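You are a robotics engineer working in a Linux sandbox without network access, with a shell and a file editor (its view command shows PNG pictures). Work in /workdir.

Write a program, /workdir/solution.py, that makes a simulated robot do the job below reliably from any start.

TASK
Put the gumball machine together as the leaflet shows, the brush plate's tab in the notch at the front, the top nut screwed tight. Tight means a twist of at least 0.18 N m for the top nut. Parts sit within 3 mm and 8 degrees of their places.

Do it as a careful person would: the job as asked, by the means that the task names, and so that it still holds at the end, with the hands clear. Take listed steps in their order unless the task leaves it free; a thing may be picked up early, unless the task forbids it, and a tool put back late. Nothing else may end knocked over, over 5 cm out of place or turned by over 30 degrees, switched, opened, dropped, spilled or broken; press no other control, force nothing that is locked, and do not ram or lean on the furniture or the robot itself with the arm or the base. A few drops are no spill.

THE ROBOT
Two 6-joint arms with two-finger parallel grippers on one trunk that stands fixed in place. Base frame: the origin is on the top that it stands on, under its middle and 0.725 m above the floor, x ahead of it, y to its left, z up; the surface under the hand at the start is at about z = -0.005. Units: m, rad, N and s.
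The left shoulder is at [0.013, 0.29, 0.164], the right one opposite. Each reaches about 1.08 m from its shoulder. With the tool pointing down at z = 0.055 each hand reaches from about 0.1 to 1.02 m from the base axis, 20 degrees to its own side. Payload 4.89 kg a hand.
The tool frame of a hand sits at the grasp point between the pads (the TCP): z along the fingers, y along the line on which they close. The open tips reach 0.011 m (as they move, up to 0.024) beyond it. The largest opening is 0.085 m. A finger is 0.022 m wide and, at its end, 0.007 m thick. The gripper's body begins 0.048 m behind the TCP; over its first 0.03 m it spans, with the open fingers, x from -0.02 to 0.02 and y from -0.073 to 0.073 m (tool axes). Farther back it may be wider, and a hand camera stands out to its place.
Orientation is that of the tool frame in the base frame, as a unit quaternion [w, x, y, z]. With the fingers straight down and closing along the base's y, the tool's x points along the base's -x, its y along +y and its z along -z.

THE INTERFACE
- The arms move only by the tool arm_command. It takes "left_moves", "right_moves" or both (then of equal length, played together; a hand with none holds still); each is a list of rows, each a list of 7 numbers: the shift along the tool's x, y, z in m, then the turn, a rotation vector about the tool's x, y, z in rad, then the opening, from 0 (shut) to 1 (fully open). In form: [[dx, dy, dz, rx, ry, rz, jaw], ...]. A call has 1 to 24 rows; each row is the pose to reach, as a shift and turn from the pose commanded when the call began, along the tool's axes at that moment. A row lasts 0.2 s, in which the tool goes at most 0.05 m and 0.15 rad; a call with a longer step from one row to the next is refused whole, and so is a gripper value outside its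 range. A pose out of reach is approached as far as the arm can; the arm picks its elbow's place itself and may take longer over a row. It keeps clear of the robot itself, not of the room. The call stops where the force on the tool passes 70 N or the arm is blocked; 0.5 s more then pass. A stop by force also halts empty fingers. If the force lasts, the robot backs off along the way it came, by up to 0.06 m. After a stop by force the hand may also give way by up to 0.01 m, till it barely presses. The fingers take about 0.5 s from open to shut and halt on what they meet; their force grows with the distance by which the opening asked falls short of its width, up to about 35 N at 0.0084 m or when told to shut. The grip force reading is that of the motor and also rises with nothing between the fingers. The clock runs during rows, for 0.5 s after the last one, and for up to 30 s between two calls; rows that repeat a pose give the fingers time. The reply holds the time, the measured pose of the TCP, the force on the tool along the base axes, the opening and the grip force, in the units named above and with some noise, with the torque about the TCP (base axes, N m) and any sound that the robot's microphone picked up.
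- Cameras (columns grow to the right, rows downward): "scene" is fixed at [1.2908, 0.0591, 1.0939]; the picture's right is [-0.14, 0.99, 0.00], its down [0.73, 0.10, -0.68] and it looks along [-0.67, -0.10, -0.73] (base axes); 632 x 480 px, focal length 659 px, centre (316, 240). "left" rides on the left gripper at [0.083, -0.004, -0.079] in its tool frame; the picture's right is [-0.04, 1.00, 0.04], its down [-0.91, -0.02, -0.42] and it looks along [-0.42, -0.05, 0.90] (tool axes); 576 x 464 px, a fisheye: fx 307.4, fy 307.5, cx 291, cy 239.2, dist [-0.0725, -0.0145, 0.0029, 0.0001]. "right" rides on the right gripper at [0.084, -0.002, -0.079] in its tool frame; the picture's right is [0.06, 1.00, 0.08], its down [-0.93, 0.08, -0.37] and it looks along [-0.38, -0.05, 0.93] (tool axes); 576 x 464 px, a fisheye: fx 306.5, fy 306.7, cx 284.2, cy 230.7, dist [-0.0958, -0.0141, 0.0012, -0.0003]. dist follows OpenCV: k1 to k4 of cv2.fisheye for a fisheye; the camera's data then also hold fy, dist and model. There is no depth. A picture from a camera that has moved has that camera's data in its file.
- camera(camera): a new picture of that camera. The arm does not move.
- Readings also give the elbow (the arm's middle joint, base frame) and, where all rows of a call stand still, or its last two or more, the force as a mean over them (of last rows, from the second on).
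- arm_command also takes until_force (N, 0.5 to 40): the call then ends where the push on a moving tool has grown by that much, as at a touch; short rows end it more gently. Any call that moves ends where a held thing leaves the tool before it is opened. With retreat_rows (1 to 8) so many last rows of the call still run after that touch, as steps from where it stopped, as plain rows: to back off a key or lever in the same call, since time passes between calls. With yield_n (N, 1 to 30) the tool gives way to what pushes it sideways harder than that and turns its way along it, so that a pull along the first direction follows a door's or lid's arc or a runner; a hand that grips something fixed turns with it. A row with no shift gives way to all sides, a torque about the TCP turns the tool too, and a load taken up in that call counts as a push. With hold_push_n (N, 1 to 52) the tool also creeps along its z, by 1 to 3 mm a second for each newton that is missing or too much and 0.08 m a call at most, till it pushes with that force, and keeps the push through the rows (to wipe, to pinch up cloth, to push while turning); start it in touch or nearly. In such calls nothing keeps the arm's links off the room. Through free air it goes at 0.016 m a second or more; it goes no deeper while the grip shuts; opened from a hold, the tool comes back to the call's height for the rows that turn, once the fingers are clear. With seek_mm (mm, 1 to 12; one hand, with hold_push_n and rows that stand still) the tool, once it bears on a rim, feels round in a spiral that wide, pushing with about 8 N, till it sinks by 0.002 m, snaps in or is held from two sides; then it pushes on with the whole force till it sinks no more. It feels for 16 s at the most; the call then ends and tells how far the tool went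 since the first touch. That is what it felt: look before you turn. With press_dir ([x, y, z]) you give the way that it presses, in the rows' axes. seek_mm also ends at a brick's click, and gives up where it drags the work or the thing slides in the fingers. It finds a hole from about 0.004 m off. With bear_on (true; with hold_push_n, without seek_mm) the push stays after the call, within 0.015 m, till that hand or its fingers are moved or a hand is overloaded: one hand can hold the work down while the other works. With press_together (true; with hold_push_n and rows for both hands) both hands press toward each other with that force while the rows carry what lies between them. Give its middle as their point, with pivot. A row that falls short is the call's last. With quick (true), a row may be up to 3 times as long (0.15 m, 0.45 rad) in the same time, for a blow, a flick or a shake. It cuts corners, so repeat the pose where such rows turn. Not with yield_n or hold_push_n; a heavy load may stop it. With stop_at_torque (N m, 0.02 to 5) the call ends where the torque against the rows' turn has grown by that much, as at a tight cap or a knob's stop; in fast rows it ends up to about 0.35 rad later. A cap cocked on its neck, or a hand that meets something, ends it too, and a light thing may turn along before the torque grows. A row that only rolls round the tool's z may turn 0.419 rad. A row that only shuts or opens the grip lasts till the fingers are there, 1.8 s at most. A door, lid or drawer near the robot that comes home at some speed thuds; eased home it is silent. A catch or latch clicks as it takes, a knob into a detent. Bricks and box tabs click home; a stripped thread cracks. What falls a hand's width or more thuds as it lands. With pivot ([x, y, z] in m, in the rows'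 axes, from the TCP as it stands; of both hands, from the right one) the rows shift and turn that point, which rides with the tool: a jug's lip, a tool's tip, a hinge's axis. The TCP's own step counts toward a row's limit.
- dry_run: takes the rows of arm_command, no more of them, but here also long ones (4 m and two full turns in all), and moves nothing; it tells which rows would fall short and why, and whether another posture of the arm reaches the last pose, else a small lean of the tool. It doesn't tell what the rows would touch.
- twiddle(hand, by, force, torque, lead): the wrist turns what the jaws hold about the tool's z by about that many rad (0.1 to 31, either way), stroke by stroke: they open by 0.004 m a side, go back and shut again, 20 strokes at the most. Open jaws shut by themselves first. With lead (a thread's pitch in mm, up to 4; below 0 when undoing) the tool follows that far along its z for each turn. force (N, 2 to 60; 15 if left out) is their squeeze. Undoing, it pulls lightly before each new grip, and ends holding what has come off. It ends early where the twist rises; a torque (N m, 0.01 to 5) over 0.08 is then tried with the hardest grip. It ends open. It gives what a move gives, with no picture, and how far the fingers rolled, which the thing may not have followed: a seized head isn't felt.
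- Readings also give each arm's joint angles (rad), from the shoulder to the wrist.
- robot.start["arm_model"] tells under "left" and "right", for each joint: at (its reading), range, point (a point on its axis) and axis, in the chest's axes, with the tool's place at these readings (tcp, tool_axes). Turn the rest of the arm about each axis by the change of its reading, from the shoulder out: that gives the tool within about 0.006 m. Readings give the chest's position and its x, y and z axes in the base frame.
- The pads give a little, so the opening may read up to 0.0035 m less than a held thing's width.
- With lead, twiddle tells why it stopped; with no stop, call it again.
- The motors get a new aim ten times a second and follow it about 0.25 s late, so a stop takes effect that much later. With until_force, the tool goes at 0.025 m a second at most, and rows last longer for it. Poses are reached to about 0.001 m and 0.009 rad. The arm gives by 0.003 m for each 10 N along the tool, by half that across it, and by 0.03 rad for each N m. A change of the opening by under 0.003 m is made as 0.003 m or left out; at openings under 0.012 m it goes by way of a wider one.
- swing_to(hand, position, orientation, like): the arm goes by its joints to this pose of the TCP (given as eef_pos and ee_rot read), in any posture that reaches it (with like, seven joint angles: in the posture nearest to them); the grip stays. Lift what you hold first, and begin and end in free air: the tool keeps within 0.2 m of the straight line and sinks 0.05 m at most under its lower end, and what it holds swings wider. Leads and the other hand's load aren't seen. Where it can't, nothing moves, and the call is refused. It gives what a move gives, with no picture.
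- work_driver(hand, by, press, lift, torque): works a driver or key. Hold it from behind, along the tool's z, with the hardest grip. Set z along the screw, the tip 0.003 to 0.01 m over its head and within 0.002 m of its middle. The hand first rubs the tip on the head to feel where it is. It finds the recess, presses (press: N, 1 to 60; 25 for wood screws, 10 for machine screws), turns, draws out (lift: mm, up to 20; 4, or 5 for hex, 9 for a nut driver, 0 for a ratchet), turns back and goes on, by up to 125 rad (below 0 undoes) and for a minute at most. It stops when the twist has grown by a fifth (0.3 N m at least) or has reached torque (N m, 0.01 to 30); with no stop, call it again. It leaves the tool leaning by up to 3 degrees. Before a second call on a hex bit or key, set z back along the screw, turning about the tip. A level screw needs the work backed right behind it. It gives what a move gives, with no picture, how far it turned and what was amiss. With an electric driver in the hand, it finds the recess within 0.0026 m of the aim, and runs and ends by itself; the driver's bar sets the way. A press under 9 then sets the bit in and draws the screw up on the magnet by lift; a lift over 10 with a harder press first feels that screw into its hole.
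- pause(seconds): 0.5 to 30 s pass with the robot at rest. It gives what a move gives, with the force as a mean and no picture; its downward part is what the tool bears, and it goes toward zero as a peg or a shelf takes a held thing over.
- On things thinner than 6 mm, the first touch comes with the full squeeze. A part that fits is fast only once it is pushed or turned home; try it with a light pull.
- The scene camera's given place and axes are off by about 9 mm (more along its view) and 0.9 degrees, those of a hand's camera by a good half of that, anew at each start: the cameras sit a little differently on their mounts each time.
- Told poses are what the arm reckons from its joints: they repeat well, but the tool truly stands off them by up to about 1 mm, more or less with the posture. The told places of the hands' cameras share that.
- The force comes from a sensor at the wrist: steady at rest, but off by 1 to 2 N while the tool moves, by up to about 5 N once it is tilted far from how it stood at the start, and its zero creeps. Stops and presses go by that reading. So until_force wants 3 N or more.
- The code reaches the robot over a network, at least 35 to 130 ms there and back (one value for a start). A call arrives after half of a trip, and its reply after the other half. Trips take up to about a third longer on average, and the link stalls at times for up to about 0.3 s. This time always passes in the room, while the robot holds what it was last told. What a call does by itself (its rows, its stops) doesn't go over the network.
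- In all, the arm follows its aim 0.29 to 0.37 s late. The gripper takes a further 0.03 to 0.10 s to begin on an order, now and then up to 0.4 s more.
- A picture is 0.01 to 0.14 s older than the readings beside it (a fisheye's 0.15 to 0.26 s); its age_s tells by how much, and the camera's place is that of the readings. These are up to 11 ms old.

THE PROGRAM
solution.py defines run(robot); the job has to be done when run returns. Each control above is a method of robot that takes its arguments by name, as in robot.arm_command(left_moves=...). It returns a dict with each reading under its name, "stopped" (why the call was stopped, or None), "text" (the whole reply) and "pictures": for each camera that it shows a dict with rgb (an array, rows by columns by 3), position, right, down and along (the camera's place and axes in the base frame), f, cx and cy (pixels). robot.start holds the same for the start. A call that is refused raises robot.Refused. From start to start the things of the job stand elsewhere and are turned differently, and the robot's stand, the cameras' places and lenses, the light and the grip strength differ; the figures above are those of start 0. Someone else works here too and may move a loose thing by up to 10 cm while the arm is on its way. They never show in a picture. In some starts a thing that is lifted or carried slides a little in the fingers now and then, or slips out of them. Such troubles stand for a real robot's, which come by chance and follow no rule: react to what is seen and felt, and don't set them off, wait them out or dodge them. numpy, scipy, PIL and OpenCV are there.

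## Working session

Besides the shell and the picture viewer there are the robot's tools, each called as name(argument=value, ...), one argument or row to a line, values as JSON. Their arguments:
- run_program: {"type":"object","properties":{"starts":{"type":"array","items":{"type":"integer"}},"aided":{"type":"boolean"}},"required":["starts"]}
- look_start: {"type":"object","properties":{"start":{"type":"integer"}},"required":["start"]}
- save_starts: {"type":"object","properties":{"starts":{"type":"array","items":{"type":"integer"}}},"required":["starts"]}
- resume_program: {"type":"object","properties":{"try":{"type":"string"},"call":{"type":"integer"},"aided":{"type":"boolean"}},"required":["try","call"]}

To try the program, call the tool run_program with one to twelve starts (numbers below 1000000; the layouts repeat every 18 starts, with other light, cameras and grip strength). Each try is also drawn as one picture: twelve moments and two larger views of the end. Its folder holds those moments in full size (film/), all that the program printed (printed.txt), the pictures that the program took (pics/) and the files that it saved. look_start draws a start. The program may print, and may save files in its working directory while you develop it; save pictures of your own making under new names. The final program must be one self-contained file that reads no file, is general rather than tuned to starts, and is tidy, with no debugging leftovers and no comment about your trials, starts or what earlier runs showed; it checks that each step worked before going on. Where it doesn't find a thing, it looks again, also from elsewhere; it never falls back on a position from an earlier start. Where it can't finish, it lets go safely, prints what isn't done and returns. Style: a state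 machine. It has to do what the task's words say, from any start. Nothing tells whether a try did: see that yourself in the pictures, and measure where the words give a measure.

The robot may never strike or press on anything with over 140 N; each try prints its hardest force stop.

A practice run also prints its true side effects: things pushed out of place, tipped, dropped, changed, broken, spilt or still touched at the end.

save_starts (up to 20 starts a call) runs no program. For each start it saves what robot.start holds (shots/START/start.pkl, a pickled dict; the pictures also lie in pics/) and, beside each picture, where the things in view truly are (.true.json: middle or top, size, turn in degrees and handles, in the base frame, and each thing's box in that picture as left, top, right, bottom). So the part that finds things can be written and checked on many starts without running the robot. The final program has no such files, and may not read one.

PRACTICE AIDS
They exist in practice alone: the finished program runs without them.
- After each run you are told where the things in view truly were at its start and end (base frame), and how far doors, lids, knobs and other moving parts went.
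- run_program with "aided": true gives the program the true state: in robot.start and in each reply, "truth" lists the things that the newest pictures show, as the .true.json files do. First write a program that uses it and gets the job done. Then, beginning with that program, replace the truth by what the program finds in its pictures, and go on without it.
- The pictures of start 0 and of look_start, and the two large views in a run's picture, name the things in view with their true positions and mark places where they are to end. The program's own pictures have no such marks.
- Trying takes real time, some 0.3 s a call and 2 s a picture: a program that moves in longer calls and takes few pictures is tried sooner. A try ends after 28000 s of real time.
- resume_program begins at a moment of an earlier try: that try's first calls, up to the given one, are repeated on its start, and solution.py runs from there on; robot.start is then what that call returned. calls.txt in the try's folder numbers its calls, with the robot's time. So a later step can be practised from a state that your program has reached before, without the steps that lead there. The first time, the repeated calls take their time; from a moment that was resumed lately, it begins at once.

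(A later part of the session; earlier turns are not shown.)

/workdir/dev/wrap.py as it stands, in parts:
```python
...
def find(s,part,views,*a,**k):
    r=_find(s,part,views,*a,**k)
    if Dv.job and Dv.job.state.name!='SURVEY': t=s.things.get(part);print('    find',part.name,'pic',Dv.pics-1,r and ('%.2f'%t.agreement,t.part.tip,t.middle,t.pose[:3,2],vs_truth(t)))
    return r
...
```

run_program(
  starts=[144,146,133,135],
  aided=true,
)

```text
start 144: the program ran to its end; ended at 124 s after 49 calls; force stops 0; side effects: none; picture: runs/043_start144/film.png
truly, at the start (base frame, m): candy wheel middle [0.52, -0.192, 0.009], turned 179.0 degrees; brush plate middle [0.373, 0.004, 0.003], turned 74.0 degrees; rod sleeve middle [0.24, -0.238, 0.036], turned -81.0 degrees; gasket middle [0.639, -0.306, -0.001], turned -49.0 degrees; globe middle [0.166, 0.175, 0.053], turned -151.0 degrees; gumball machine lid middle [0.489, -0.347, 0.011], turned -23.0 degrees; top nut middle [0.21, -0.124, 0.007], turned 105.0 degrees; leaflet middle [0.356, -0.508, 0.123], turned 146.0 degrees; gumball machine base middle [0.324, -0.137, 0.111], turned -175.0 degrees
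truly, at the end (base frame, m): candy wheel middle [0.52, -0.192, 0.009], turned 179.0 degrees; brush plate middle [0.373, 0.004, 0.003], turned 74.0 degrees; rod sleeve middle [0.243, -0.199, 0.005], turned 0.0 degrees; gasket middle [0.639, -0.306, -0.001], turned -49.0 degrees; globe middle [0.166, 0.175, 0.053], turned -151.0 degrees; gumball machine lid middle [0.489, -0.347, 0.011], turned -23.0 degrees; top nut middle [0.21, -0.124, 0.007], turned 105.0 degrees; gumball machine base middle [0.325, -0.136, 0.111], turned -175.0 degrees; leaflet middle [0.356, -0.508, 0.123], turned 146.0 degrees
Traceback (most recent call last):
  File "solution.py", line 2336, in run
    try: (probe if 'probe' in globals() else Job.run)(Dv.job)
         ~~~~~~~~~~~~~~~~~~~~~~~~~~~~~~~~~~~~~~~~~~~~^^^^^^^^
  File "solution.py", line 2416, in probe
    j.lost_at=np.append(h.carried().middle[:2],b.table);h.load=None;h.grip(MAX_OPENING);h.move(P);j.rise()
                                                                                        ~~~~~~^^^
  File "solution.py", line 484, in move
    return self.play(poses + [goal] * rest, **options)
           ~~~~~~~~~^^^^^^^^^^^^^^^^^^^^^^^^^^^^^^^^^^
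  File "solution.py", line 474, in play
    raise Trouble(f"the {self.side} arm fell short")
<run_path>.Trouble: the left arm fell short

start 146: the program ran to its end; ended at 1027 s after 332 calls; force stops 0; side effects: none; picture: runs/043_start146/film.png
truly, at the start (base frame, m): candy wheel middle [0.556, -0.26, 0.014], turned 133.0 degrees; brush plate middle [0.311, -0.02, 0.008], turned -138.0 degrees; rod sleeve middle [0.516, -0.037, 0.043], turned -104.0 degrees; gasket middle [0.782, -0.4, 0.003], turned 8.0 degrees; globe middle [0.165, 0.069, 0.062], turned -151.0 degrees; gumball machine lid middle [0.503, -0.401, 0.016], turned 33.0 degrees; top nut middle [0.267, -0.283, 0.012], turned -42.0 degrees; leaflet middle [0.361, -0.572, 0.131], turned 146.0 degrees; gumball machine base middle [0.381, -0.187, 0.124], turned 163.0 degrees
truly, at the end (base frame, m): candy wheel middle [0.556, -0.26, 0.014], turned 133.0 degrees; brush plate middle [0.311, -0.02, 0.008], turned -138.0 degrees; rod sleeve middle [0.43, -0.056, 0.01], turned -83.0 degrees; gasket middle [0.782, -0.4, 0.003], turned 8.0 degrees; globe middle [0.165, 0.07, 0.062], turned -151.0 degrees; gumball machine lid middle [0.503, -0.401, 0.016], turned 33.0 degrees; top nut middle [0.137, 0.002, 0.012], turned 81.0 degrees; gumball machine base middle [0.381, -0.187, 0.124], turned 163.0 degrees; scrap tray middle [-0.028, 0.179, 0.011], turned 139.0 degrees; thumb nut middle [-0.123, 0.045, 0.013], turned 24.0 degrees

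start 133: the program ran to its end; ended at 1177 s after 514 calls; force stops 2, the hardest at 96 N; side effects: fw nut1 tipped; fw nut3 tipped; fw leaflet tipped; scrap tray tipped; gum globe on the floor; fw leaflet on the floor; picture: runs/043_start133/film.png
truly, at the start (base frame, m): candy wheel middle [0.471, 0.114, 0.008], turned -160.0 degrees; brush plate middle [0.107, 0.06, 0.003], turned -89.0 degrees; rod sleeve middle [0.38, -0.009, 0.034], turned -150.0 degrees; gasket middle [-0.02, -0.168, -0.002], turned -37.0 degrees; globe middle [0.569, 0.221, 0.051], turned -57.0 degrees; gumball machine lid middle [0.207, 0.298, 0.01], turned 108.0 degrees; top nut middle [0.388, 0.221, 0.006], turned -72.0 degrees; scrap tray middle [0.639, 0.536, 0.007], turned 38.0 degrees; thumb nut middle [0.528, 0.587, 0.008], turned -75.0 degrees; thumb nut middle [0.573, 0.626, 0.008], turned -80.0 degrees; thumb nut middle [0.631, 0.674, 0.008], turned -95.0 degrees; clamp plate middle [0.703, 0.758, 0.002], turned 104.0 degrees; leaflet middle [0.547, 0.857, 0.123], turned 45.0 degrees; new rubber ring middle [0.928, 0.667, 0.002], turned -2.0 degrees
truly, at the end (base frame, m): candy wheel middle [0.293, -0.141, 0.008], turned 163.0 degrees; brush plate middle [0.107, 0.06, 0.003], turned -89.0 degrees; rod sleeve middle [0.264, -0.095, 0.034], turned -162.0 degrees; gasket middle [-0.02, -0.168, -0.002], turned -37.0 degrees; gumball machine lid middle [0.207, 0.298, 0.01], turned 108.0 degrees; top nut middle [0.12, 0.302, 0.007], turned 116.0 degrees; gumball machine base middle [0.27, 0.092, 0.107], turned 97.0 degrees; leaflet middle [-0.136, 0.163, 0.123], turned 56.0 degrees; thumb nut middle [0.382, 0.419, 0.006], turned 29.0 degrees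; orange ski top middle [-0.302, 0.827, -0.003], its own corners (two of the hem, then the upper outer ends) [[-0.502, 0.468, 0.0], [0.06, 1.023, 0.0], [-0.298, 1.064, -0.004], [-0.539, 0.826, -0.004]], the middle of its top edge [-0.446, 0.973, -0.004], 100% lying open

start 135: the program ran to its end; ended at 832 s after 278 calls; force stops 0; side effects: none; picture: runs/043_start135/film.png
truly, at the start (base frame, m): candy wheel middle [0.321, -0.019, 0.006], turned -38.0 degrees; brush plate middle [0.539, -0.08, 0.0], turned 128.0 degrees; rod sleeve middle [0.531, -0.503, 0.035], turned 107.0 degrees; gasket middle [0.701, -0.483, -0.005], turned 106.0 degrees; globe middle [0.203, 0.046, 0.054], turned 154.0 degrees; gumball machine lid middle [0.552, -0.335, 0.008], turned -60.0 degrees; top nut middle [0.26, -0.27, 0.004], turned 37.0 degrees; leaflet middle [0.394, -0.552, 0.118], turned 133.0 degrees; gumball machine base middle [0.408, -0.214, 0.115], turned 140.0 degrees
truly, at the end (base frame, m): candy wheel middle [0.321, -0.019, 0.006], turned -38.0 degrees; brush plate middle [0.539, -0.08, 0.0], turned 128.0 degrees; rod sleeve middle [0.487, -0.496, 0.002], turned 38.0 degrees; gasket middle [0.701, -0.483, -0.005], turned 106.0 degrees; globe middle [0.203, 0.046, 0.054], turned 154.0 degrees; gumball machine lid middle [0.552, -0.335, 0.008], turned -60.0 degrees; top nut middle [0.337, -0.289, 0.004], turned 122.0 degrees; gumball machine base middle [0.408, -0.214, 0.115], turned 140.0 degrees; leaflet middle [0.397, -0.554, 0.118], turned 133.0 degrees
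```

```bash
cd /workdir; cat > dev/fall.sh <<'E'
for d in /workdir/runs/$1*; do echo == $d; grep -E 'TRUE|^[A-Z_]+:|^the|grip|find.*\(|STAND|feel|Error' $d/log.txt | sed -E "s/array//g; s/ +/ /g; s/np.float64\([-0-9.]*\)//; s/\(\[[^]]*\]\), //g; s/ tall.*//; s/true-est//; s/rod sleeve|top nut//" | cut -c1-110 | head -${2:-50} | tr '\n' ';' | sed 's/ TRUE/\nTRUE/g'; echo; done
E
bash dev/fall.sh 043 70
```

```text
== /workdir/runs/043_start133
 grip right (31, -3) 0 yaws 22 37 room 38 ;
TRUE [('', [0.33, -0.028, 0.004], [-0.017, 0.026], -69.0)]; find  pic 18 ('0.83', 95.3, ' [ 0. 1. -1.]; find  pic 18 ('0.83', 95.3, ' [ 0. 1. -1.]; find  pic 20 ('0.84', 95.3, ' [-0. 1. -1.]; grip right (48, 0) 0 yaws 2 2 room 24 [ 0.3674 -0.0757];[call 64 t 144 real 156] 2 STAND_UP; feel True h -0.3 df [ 0.6 -0.2 0.3]; find  pic 25 ('0.81', 95.3, ' [ 1. 0. -1.]; find  pic 27 ('0.78', 95.3, ' [-0. 0. -1.]; grip right (52, ) 0 yaws 1 315 room 16 [ 0.366 -0.0763];[call 91 t 195 real 208] 2 STAND_UP; feel True h 1.9 df [ 0.6 -0.7 1.2]; find  pic 32 ('0.79', 0.0, ' [ 1. 1. -0.]; find  pic 32 ('0.79', 0.0, ' [ 1. 1. -0.]; find  pic 34 ('0.88', 0.0, ' [ 1. 0. -0.]; grip right (31, -3) 0 yaws 15 37 room 66 ;
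TRUE [('', [0.29, -0.107, 0.004], [-0.017, 0.026], -128.0)]; find  pic 40 ('0.71', 95.3, ' [ 1. 1. -1.]; find  pic 40 ('0.71', 95.3, ' [ 1. 1. -1.];SEEK: not found: ; find  pic 59 ('0.76', 95.3, ' [-0. 1. -1.]; find  pic 59 ('0.76', 95.3, ' [-0. 1. -1.]; find  pic 61 ('0.83', 95.3, ' [-0. 1. -1.]; grip right (58, ) 0 yaws -36 285 room 12 [ 0.29 -0.1079];[call 190 t 428 real 455] 2 STAND_UP; feel True h 1.3 df [0.2 0.1 0.9]; find  pic 66 ('0.85', 0.0, ' [ 0. 1. -0.]; find  pic 66 ('0.85', 0.0, ' [ 0. 1. -0.]; find  pic 68 ('0.86', 0.0, ' [ 0. 1. -0.]; grip right (31, -3) 0 yaws 82 97 room 39 ; feel True h -0.1 df [-0.1 0.4 0.6]; grip right (0, -11) 0 yaws 68 68 room 13 ;
TRUE [('', [0.468, 0.431, 0.006], [-0.005, 0.018], 21.0)]; find  pic 82 ('0.88', 180, ' [ 1. 1. -0.]; find  pic 84 ('0.95', 180, ' [ 0. 1. -0.]; grip left (52, ) 0 yaws 30 45 room 32 [0.4677 0.4304];[call 276 t 594 real 614] 6 STAND_UP; feel True h -0.5 df [0.5 0.2 1.2]; find  pic 89 ('0.53', 90, ' [-2. 5. 1.]; find  pic 89 ('0.53', 90, ' [-2. 5. 1.]; find  pic 91 ('0.58', 90, ' [-0. 1. 1.]; grip left (45, ) 0 yaws 42 75 room 27 [0.4664 0.4305];the  is not where it was; find  pic 93 ('0.54', 0.0, ' [350. 333. 1.]; find  pic 96 ('0.54', 90, ' [1. 1. 1.];APPROACH: not found: ; find  pic 114 ('0.90', 180, ' [-199. 105. 1.]; find  pic 114 ('0.90', 180, ' [-199. 105. 1.]; find  pic 116 ('0.83', 180, ' [-198. 105. 1.]; grip right (-45, ) 0 yaws 60 120 room 31 [0.3828 0.4188];[call 373 t 871 real 914] 6 STAND_UP; feel True h -1.0 df [ 0.7 -0.5 1.2]; find  pic 121 ('0.50', 90, ' [-263. -115. 1.]; find  pic 121 ('0.50', 90, ' [-263. -115. 1.]; find  pic 123 ('0.51', 90, ' [-261. -118. 1.]; grip left (-38, ) 0 yaws 120 60 room 40 [0.4183 0.4666];the  is not where it was; find  pic 125 ('0.50', 90, ' [-261. -119. 1.];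 find  pic 130 ('0.61', 90, ' [-1. -0. 1.]; find  pic 132 ('0.57', 90, ' [-1. -0. 1.]; grip right (15, -8) 0 yaws 346 346 room 6 [0.2633 0.4415];GRASP: the right arm fell short; find  pic 135 ('0.68', 90, ' [-262. -114. 1.]; find  pic 135 ('0.68', 90, ' [-262. -114. 1.]; find  pic 137 ('0.60', 90, ' [-0. -0. 1.]; find  pic 139 ('0.66', 90, ' [-1. 0. 1.]; grip right (27, -5) 0 yaws 356 296 room 6 [0.3236 0.4348];GRASP: the right arm fell short; find  pic 142 ('0.71', 90, ' [-2. 1. 1.];
== /workdir/runs/043_start135
 grip right (31, -3) 0 yaws 338 375 room 41 ;
TRUE [('', [0.487, -0.496, 0.002], [-0.022, 0.025], 38.0)];SEEK: not found: ; find  pic 35 ('0.77', 95.3, ' [ 1. -1. -0.]; find  pic 35 ('0.77', 95.3, ' [ 1. -1. -0.];SEEK: not found: ; find  pic 54 ('0.74', 95.3, ' [ 2. -1. -0.]; find  pic 54 ('0.74', 95.3, ' [ 2. -1. -0.];SEEK: not found: ; grip left (0, -11) 0 yaws 345 352 room 17 ;
TRUE [('', [0.337, -0.289, 0.004], [-0.009, 0.017], 122.0)]; find  pic 77 ('0.71', 180, ' [-1. 0. 1.]; find  pic 77 ('0.71', 180, ' [-1. 0. 1.]; find  pic 79 ('0.92', 180, ' [-0. -1. 1.];CHOOSE: no hand can stand the  up; grip left (0, -11) 0 yaws 345 352 room 17 ; find  pic 81 ('0.87', 180, ' [-1. -2. 1.]; find  pic 81 ('0.87', 180, ' [-1. -2. 1.]; find  pic 83 ('0.89', 180, ' [ 0. -0. 1.];CHOOSE: no hand can stand the  up; grip left (0, -11) 0 yaws 345 352 room 17 ; find  pic 85 ('0.82', 180, ' [-0. -2. 1.]; find  pic 85 ('0.82', 180, ' [-0. -2. 1.]; find  pic 87 ('0.90', 180, ' [-0. -1. 1.];CHOOSE: no hand can stand the  up; grip left (0, -11) 0 yaws 345 352 room 17 ; find  pic 89 ('0.87', 180, ' [-1. -2. 1.]; find  pic 89 ('0.87', 180, ' [-1. -2. 1.]; find  pic 91 ('0.90', 180, ' [ 0. -0. 1.];CHOOSE: no hand can stand the  up; grip left (0, -11) 0 yaws 345 352 room 17 ; find  pic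 93 ('0.77', 180, ' [-1. -1. 1.]; find  pic 93 ('0.77', 180, ' [-1. -1. 1.]; find  pic 95 ('0.86', 180, ' [ 0. -1. 1.];CHOOSE: no hand can stand the  up; grip left (0, -11) 0 yaws 345 352 room 17 ; find  pic 97 ('0.88', 180, ' [-0. -2. 1.]; find  pic 97 ('0.88', 180, ' [-0. -2. 1.]; find  pic 99 ('0.88', 180, ' [-0. -1. 1.];CHOOSE: no hand can stand the  up; grip left (0, -11) 0 yaws 345 352 room 17 ; find  pic 101 ('0.82', 180, ' [ 0. -2. 1.]; find  pic 101 ('0.82', 180, ' [ 0. -2. 1.]; find  pic 103 ('0.90', 180, ' [-0. -1. 1.];CHOOSE: no hand can stand the  up; grip left (0, -11) 0 yaws 345 352 room 17 ;
== /workdir/runs/043_start144
 grip left (31, -3) 0 yaws 225 232 room 30 ;
== /workdir/runs/043_start146
 grip right (31, -3) 0 yaws 22 367 room 59 ;
TRUE [('', [0.43, -0.056, 0.01], [-0.014, 0.034], -83.0)]; find  pic 18 ('0.71', 95.3, ' [-0. -2. -1.]; find  pic 18 ('0.71', 95.3, ' [-0. -2. -1.];SEEK: not found: ; find  pic 37 ('0.66', 95.3, ' [ 0. 0. -1.]; find  pic 37 ('0.66', 95.3, ' [ 0. 0. -1.];SEEK: not found: ;SEEK: not found: ; grip right (0, -11) 0 yaws 75 90 room 7 ;
TRUE [('', [0.137, 0.002, 0.012], [-0.004, 0.029], 81.0)]; find  pic 77 ('0.65', 0.0, ' [-2. -1. 0.]; find  pic 77 ('0.65', 0.0, ' [-2. -1. 0.]; find  pic 79 ('0.72', 90, ' [1. 0. 0.];CHOOSE: no hand can stand the  up; grip right (0, -11) 0 yaws 75 90 room 7 ; find  pic 81 ('0.56', 0.0, ' [-5. -0. 0.]; find  pic 81 ('0.56', 0.0, ' [-5. -0. 0.]; find  pic 83 ('0.72', 90, ' [1. 1. 0.];CHOOSE: no hand can stand the  up; grip right (0, -11) 0 yaws 75 90 room 7 ; find  pic 98 ('0.52', 90, ' [ 1. -1. 0.]; find  pic 100 ('0.54', 90, ' [2. 0. 0.];CHOOSE: no hand can stand the  up; grip right (0, -11) 0 yaws 75 90 room 7 ; find  pic 102 ('0.67', 0.0, ' [-2. -0. 0.]; find  pic 102 ('0.67', 0.0, ' [-2. -0.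 0.]; find  pic 104 ('0.51', 90, ' [2. 1. 0.];CHOOSE: no hand can stand the  up; grip right (0, -11) 0 yaws 75 90 room 7 ; find  pic 106 ('0.53', 90, ' [-1. -1. 0.]; find  pic 106 ('0.53', 90, ' [-1. -1. 0.]; find  pic 108 ('0.59', 90, ' [ 1. -1. 0.];CHOOSE: no hand can stand the  up; grip right (0, -11) 0 yaws 75 90 room 7 ; find  pic 110 ('0.61', 0.0, ' [-2. -0. 0.]; find  pic 110 ('0.61', 0.0, ' [-2. -0. 0.]; find  pic 112 ('0.62', 90, ' [ 1. -0. 0.];CHOOSE: no hand can stand the  up; grip right (0, -11) 0 yaws 75 90 room 7 ; find  pic 114 ('0.58', 0.0, ' [-2. -1. 0.]; find  pic 114 ('0.58', 0.0, ' [-2. -1. 0.];SEEK: not found: ;
```

```bash
cd /workdir; grep -n -E '  ! |^[A-Z_]+:' runs/043_start133/log.txt | cut -c1-220; sed -n '/call 2[0-9][0-9] .* 2 GRASP/,/call 276/p' runs/043_start133/log.txt | sed -E 's/array//g; s/ +/ /g' | cut -c1-200
```

```text
80:SEEK: not found: rod sleeve
163:    ! 320 heard: thud, thud
174:    ! 349 stopped in row 3 (right hand): the held thing left the tool; the commanded pose is now the measured one
178:APPROACH: not found: top nut
195:    ! 379 heard: thud, thud
220:GRASP: the right arm fell short
234:GRASP: the right arm fell short
246:GRASP: the right arm fell short
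258:GRASP: the right arm fell short
270:GRASP: the right arm fell short
282:GRASP: the right arm fell short
[call 212 t 473 real 503] 2 GRASP
 fit rod sleeve pic 71 agree 0.68 seen 0.66 shift [0.1 0. 0. ] yaw 0.0 true-est [-0. -1. -0.] tall -0
 hold pic 72 agree 0.68 free 0.68 slide [-0.1 -0.1 -0.1] turn [-0.2 -0.1 -0.1] true-est [ 0. -1. 0.] tall -0
[call 220 t 482 real 512] 2 RECOVER
[call 220 t 482 real 512] 2 SET_DOWN
 route [[0.29, -0.1, 0.03, 1.43], [0.29, -0.1, 0.03, 1.44]]
 hold pic 73 agree 0.67 free 0.67 slide [0.1 0.1 0. ] turn [0.1 0. 0. ] true-est [ 0. -1. -1.] tall -0
 feel True h -0.1 df [-0.1 0.4 0.6]
[call 227 t 492 real 523] 6 CHOOSE
 grip right (0, -11) 0 yaws 68 68 room 13 
[call 227 t 492 real 523] 6 APPROACH
 fit top nut pic 74 agree 0.94 seen 1.00 shift [-0.1 0.8 0. ] yaw 0.0 true-est [-0. 0. -0.] tall -0
 fit top nut pic 75 agree 0.81 seen 1.00 shift [-0.3 0.7 0. ] yaw 0.0 true-est [ 0. -1. -0.] tall -0
[call 232 t 502 real 530] 6 GRASP
 fit top nut pic 76 agree 0.68 seen 0.73 shift [0. 0.5 0. ] yaw 0.0 true-est [-0. -1. -0.] tall -0
 hold pic 77 agree 0.43 free 0.53 slide [-0.3 -0.1 0. ] turn [0. 0. 0.] true-est [-0. -1. 0.] tall +1
TIPPED top nut
 TRUE [('top nut', [0.468, 0.431, 0.006], [-0.005, 0.018], 21.0)]
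[call 246 t 519 real 546] 6 SEEK
 fit base pic 79 agree 0.92 seen 2.00 shift [0.5 0.1 0. ] yaw 0.4 true-est [-1. 1. -0.] tall -1 yaw 0
 find top nut pic 79 False
 find top nut pic 79 False
 find top nut pic 80 False
 find top nut pic 81 False
 find top nut pic 82 ('0.88', 180, ([0.4674, 0.4297, 0.0062]), ([ 0., 0., -1.]), 'true-est [ 1. 1. -0.] tall -0')
 find top nut pic 84 ('0.95', 180, ([0.4677, 0.4304, 0.0062]), ([ 0., 0., -1.]), 'true-est [ 0. 1. -0.] tall -0')
[call 268 t 579 real 600] 6 CHOOSE
 grip left (52, np.float64(-3.0445524571644818)) 0 yaws 30 45 room 32 [0.4677 0.4304]
[call 268 t 579 real 604] 6 APPROACH
 fit top nut pic 85 agree 0.98 seen 1.00 shift [ 0.7 -0.2 0. ] yaw 0.0 true-est [-0. 1. -0.] tall -0
 fit top nut pic 86 agree 0.92 seen 1.00 shift [0.6 0.5 0. ] yaw 0.0 true-est [-1. 0. -0.] tall -0
[call 272 t 588 real 610] 6 GRASP
[call 276 t 594 real 614] 6 STAND_UP
```

View /workdir/runs/043_start133/film.png

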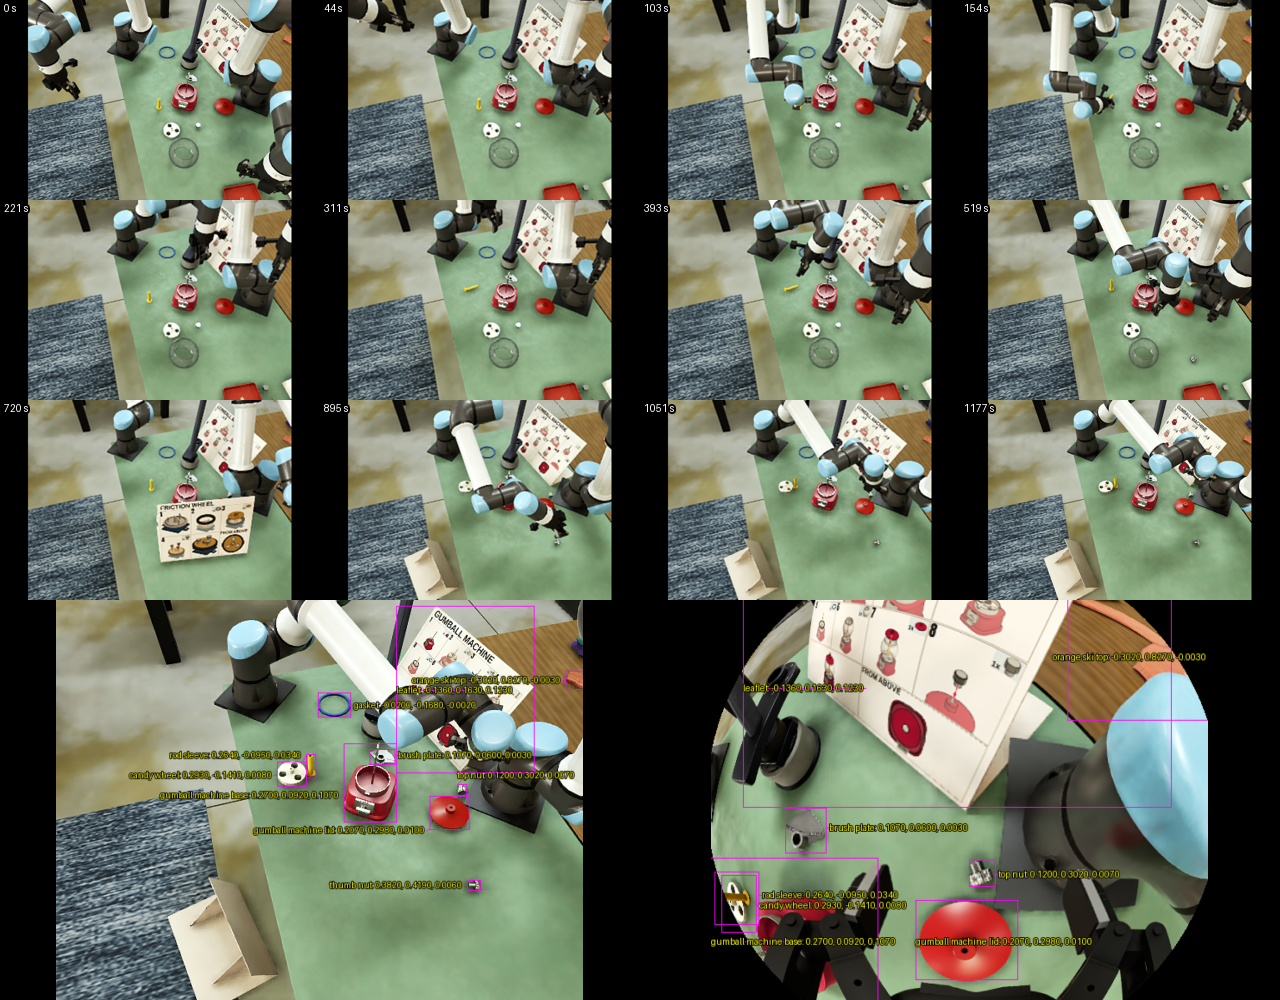

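```bash
cd /workdir; wc -l src/*.py; ls; ls runs | tail -30; cat dev/build.sh; cat dev/wrap.py
```

```text
   103 src/a_head.py
   287 src/b_plan.py
   131 src/c_hand.py
   287 src/d_view.py
   332 src/e_parts.py
   161 src/f_find.py
   269 src/g_bench.py
   209 src/h_grips.py
   493 src/i_job.py
  2272 total
bak
dev
pics
runs
shots
solution.py
src
start0
036_start40
037_start36
037_start37
037_start38
037_start39
037_start41
037_start42
038_start41
039_start41
040_start41
041_start58
041_start79
041_start80
041_start81
041_start82
041_start83
041_start84
041_start85
041_start86
041_start87
041_start88
041_start89
042_start126
042_start128
042_start131
042_start137
043_start133
043_start135
043_start144
043_start146
#!/bin/bash
# usage: build.sh "python statements" [extra file]
cd /workdir; cat src/*.py dev/wrap.py $2 > solution.py; echo "$1" >> solution.py; python -c "import ast;ast.parse(open('solution.py').read())"


# ---- development wrapper ----
import pickle,time,os,sys,glob,traceback
np.set_printoptions(precision=4,suppress=True,linewidth=200)
class Dv: calls=0;robot=None;pics=0;job=None;stop=None;resume=None;scene=()
def _ids(): return {**{'P'+k:v for k,v in globals().items() if isinstance(v,Part)},**{'S%d'%i:s for i,s in enumerate(STEPS)},**{'T'+s.name:s for s in State},**{'C'+k:v for k,v in globals().items() if isinstance(v,type) and v.__module__==Part.__module__},'robot':Dv.robot}
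def dump(o,f):
    I={id(v):k for k,v in _ids().items() if v is not None}
    class P(pickle.Pickler):
        def persistent_id(s,x): return I.get(id(x))
    with open(f,'wb') as h: P(h).dump(o)
def undump(f):
    I=_ids()
    class U(pickle.Unpickler):
        def persistent_load(s,k): return I[k]
    return U(open(f,'rb')).load()
Lens.__getstate__=lambda s:{**{k:v for k,v in vars(s).items() if k!='all_rays'},'_shape':s.all_rays.shape}
def _set(s,d): h,w,_=d.pop('_shape');vars(s).update(d);s.all_rays=s.rays(np.stack(np.meshgrid(np.arange(w),np.arange(h)),-1))
Lens.__setstate__=_set
View.__getstate__=lambda s:{k:v for k,v in vars(s).items() if k in('rgb','lens','told','balls','solids')}
def _setv(s,d): vars(s).update(d);s.smooth=cv2.GaussianBlur(s.rgb.astype(np.float32),(0,0),0.8);s.clear=s.unblocked()
View.__setstate__=_setv
def note(tag,*a):
    if a and isinstance(a[0],Thing):
        t,w=a[:2];R=a[2][:3,:3] if len(a)>2 else np.eye(3)
        print('   ',tag,t.part.name,'pic',Dv.pics-1,'agree %.2f seen %.2f'%(t.agreement,t.seen),'shift',((t.position-w.position)@R*1e3).round(2),'turn',(rotation_vector(t.pose[:3,:3]@w.pose[:3,:3].T)@R/DEG).round(2),'at',t.position)
    else: print('   ',tag,*a)
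_call=Link.call
def call(s,control,**k):
    Dv.calls+=1;r=_call(s,control,**k)
    with open('replies.txt','a') as f: f.write(f'--- {Dv.calls} {control} { {a:b for a,b in k.items() if "moves" not in a} }\n{r.get("text")}\n')
    for l in r.get('text','').split('\n'):
        if re_sound(l): print('    !',Dv.calls,l)
    return r
def re_sound(l): return any(w in l for w in('sound','heard','click','thud','crack','left the','slip'))
Link.call=call
_look=Bench.look
def look(s,hand,close=False):
    v=_look(s,hand,close);j=Dv.job
    dump(dict(view=v,side=hand.side,tool=hand.pose(),state=j.state.name,things=s.things,built=s.built,held=hand.load,grip=j.grip and {k:v for k,v in vars(j.grip).items() if k!='hand'},scale=s.scale,table=s.table,call=Dv.calls,readings={k:v for k,v in s.link.readings.items() if k not in('pictures','arm_model')}),'pic%03d.pkl'%Dv.pics);Dv.pics+=1
    return v
Bench.look=look
_act=Job.act
def act(s):
    n=len(s.bench.built)
    rd=s.bench.link.readings;s.bench.link.readings={k:v for k,v in rd.items() if k!='pictures'}
    ov,s.bench.overview=s.bench.overview,[]
    if ov and not os.path.exists('overview.pkl'): dump(ov,'overview.pkl')
    dump((s,Dv.calls,Dv.pics),'state%d.pkl'%Dv.calls) if not os.path.exists('state%d.pkl'%Dv.calls) else None
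    s.bench.overview=ov
    print('[call %d t %.0f real %.0f] %d %s'%(Dv.calls,rd['time'],time.time()-Dv.t0,n,s.state.name),flush=True)
    if Dv.stop and (n,s.state.name)==Dv.stop and Dv.acted: return State.DONE
    Dv.acted=True
    r=_act(s)
    if s.state is State.CHOOSE and s.grip: print('    grip',s.grip.hand.side,s.grip.hold,s.grip.side,'yaws %.0f %.0f room %.0f'%(s.grip.pick_yaw/DEG,s.grip.place_yaw/DEG,s.grip.room*1e3),'' if s.spot is None else s.spot[:2,3])
    return r
Job.act=act
def run(robot):
    Dv.robot=robot;Dv.t0=time.time();Dv.acted=False
    if Dv.resume:
        Dv.job,Dv.calls,Dv.pics=undump(glob.glob('/workdir/runs/%s*/state%d.pkl'%Dv.resume)[0]);Dv.job.bench.link.readings=robot.start;Dv.job.bench.overview=undump(glob.glob('/workdir/runs/%s*/overview.pkl'%Dv.resume[0])[0])
    else: Dv.job=Job(robot)
    try: (probe if 'probe' in globals() else Job.run)(Dv.job)
    except Exception: traceback.print_exc(file=sys.stdout)
def tru(j,*names):
    r=j.bench.link.call('camera',camera='scene')
    print('    TRUE',[(t['name'],t['centre'],t['foot_top_z'],t['yaw']) for t in r.get('truth',[]) if any(n in t['name'] for n in names)])

NM={'lid':'gumball machine lid','base':'gumball machine base'}
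def vs_truth(t):
    T=[x for x in (getattr(Dv,'truth',None) or []) if x['name']==NM.get(t.part.name,t.part.name)]
    if not T: return ''
    c=apply(t.sized,np.array([{'brush plate':16.5,'base':6.3}.get(t.part.name,0),0,t.part.height/2])*MM)
    return 'true-est %s tall %+.0f'%(((np.array(T[0]['centre'])-c)*1e3).round(0),np.diff(T[0]['foot_top_z'])[0]*1e3-t.part.height*t.scale)+(' yaw %.0f'%(wrap((360/t.part.period)*((T[0]['yaw']-90)*DEG-yaw_of(t.pose)))*t.part.period/360/DEG) if t.part.period else '')
_call2=Link.call
def call2(s,control,**k):
    r=_call2(s,control,**k)
    if control=='camera': Dv.truth=r.get('truth')
    if control=='twiddle': print('    twiddle',k['torque'],r['fingers rolled'],r['stopped'])
    return r
Link.call=call2
_fit=Thing.fitted
def fitted(s,*a,**k):
    r=_fit(s,*a,**k);who=sys._getframe(1).f_code.co_name
    if who in('approach','grasp','follow_machine','check_base'): print('    fit %s pic %d agree %.2f seen %.2f shift'%(s.part.name,Dv.pics-1,r.agreement,r.seen),((r.position-s.position)*1e3).round(1),'yaw %.1f'%(wrap(yaw_of(r.pose)-yaw_of(s.pose))/DEG),vs_truth(r))
    if who=='free_fit': Dv.free=max(getattr(Dv,'free',0),r.agreement)
    return r
Thing.fitted=fitted
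_ch=Job.check_hold
def check_hold(s):
    w=s.hand.load;Dv.free=0
    try: return _ch(s)
    finally:
        t=s.hand.load;p=s.step.low+5;d=(t.point(p)-w.point(p))*1e3;a=rotation_vector(t.pose[:3,:3]@w.pose[:3,:3].T)/DEG
        print('    %s pic %d agree %.2f free %.2f slide'%('SLID' if length(d)>1.5 or length(a)>2 else 'hold',Dv.pics-1,t.agreement,Dv.free),d.round(1),'turn',a.round(1),vs_truth(s.hand.carried()))
Job.check_hold=check_hold
_feel=Hand.feel
def feel(s,shift,force):
    f=s.read('force');r=_feel(s,shift,force);j=Dv.job
    if j.state.name!='GRASP' or r: print('    feel',r,'h %.1f'%(j.height() if s.load else (apply(s.pose(),(-PAD_HALF_WIDTH,0,PAD_TIP))[2]-j.bench.table)/j.metres(1)),'df',(s.read('force')-f).round(1))
    return r
Hand.feel=feel

_follow=Hand.follow
def follow(s,path,*a):
    if s.load and sys._getframe(1).f_code.co_name!='look_past': print('    route',np.array(path)[:,:4].round(2).tolist() if a else 'planner')
    return _follow(s,path,*a)
Hand.follow=follow
_find=Bench.find
def find(s,part,views,*a,**k):
    r=_find(s,part,views,*a,**k)
    if Dv.job and Dv.job.state.name!='SURVEY': t=s.things.get(part);print('    find',part.name,'pic',Dv.pics-1,r and ('%.2f'%t.agreement,t.part.tip,t.middle,t.pose[:3,2],vs_truth(t)))
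    return r
Bench.find=find
import builtins
def print(*a,**k):
    if Dv.robot is None: return builtins.print(*a,**k)
    with open('log.txt','a') as f:
        builtins.print(*a,**k,file=f)
        e=sys.exc_info()[1]
        if e is not None and not isinstance(e,Trouble): traceback.print_exc(file=f)
_sits=Job.sits
def sits(s,t):
    r=_sits(s,t);w=s.seated(s.step);e=inverse(w.pose)@t.pose
    print('    sits',r,t.part.name,'pic %d agree %.2f seen %.1f off'%(Dv.pics-1,t.agreement,t.seen),((t.middle-w.middle)*1e3).round(1),'tilt %.1f yaw %.1f'%(tilt_of(e)/DEG,yaw_of(e)/DEG),vs_truth(w))
    return r
Job.sits=sits
```

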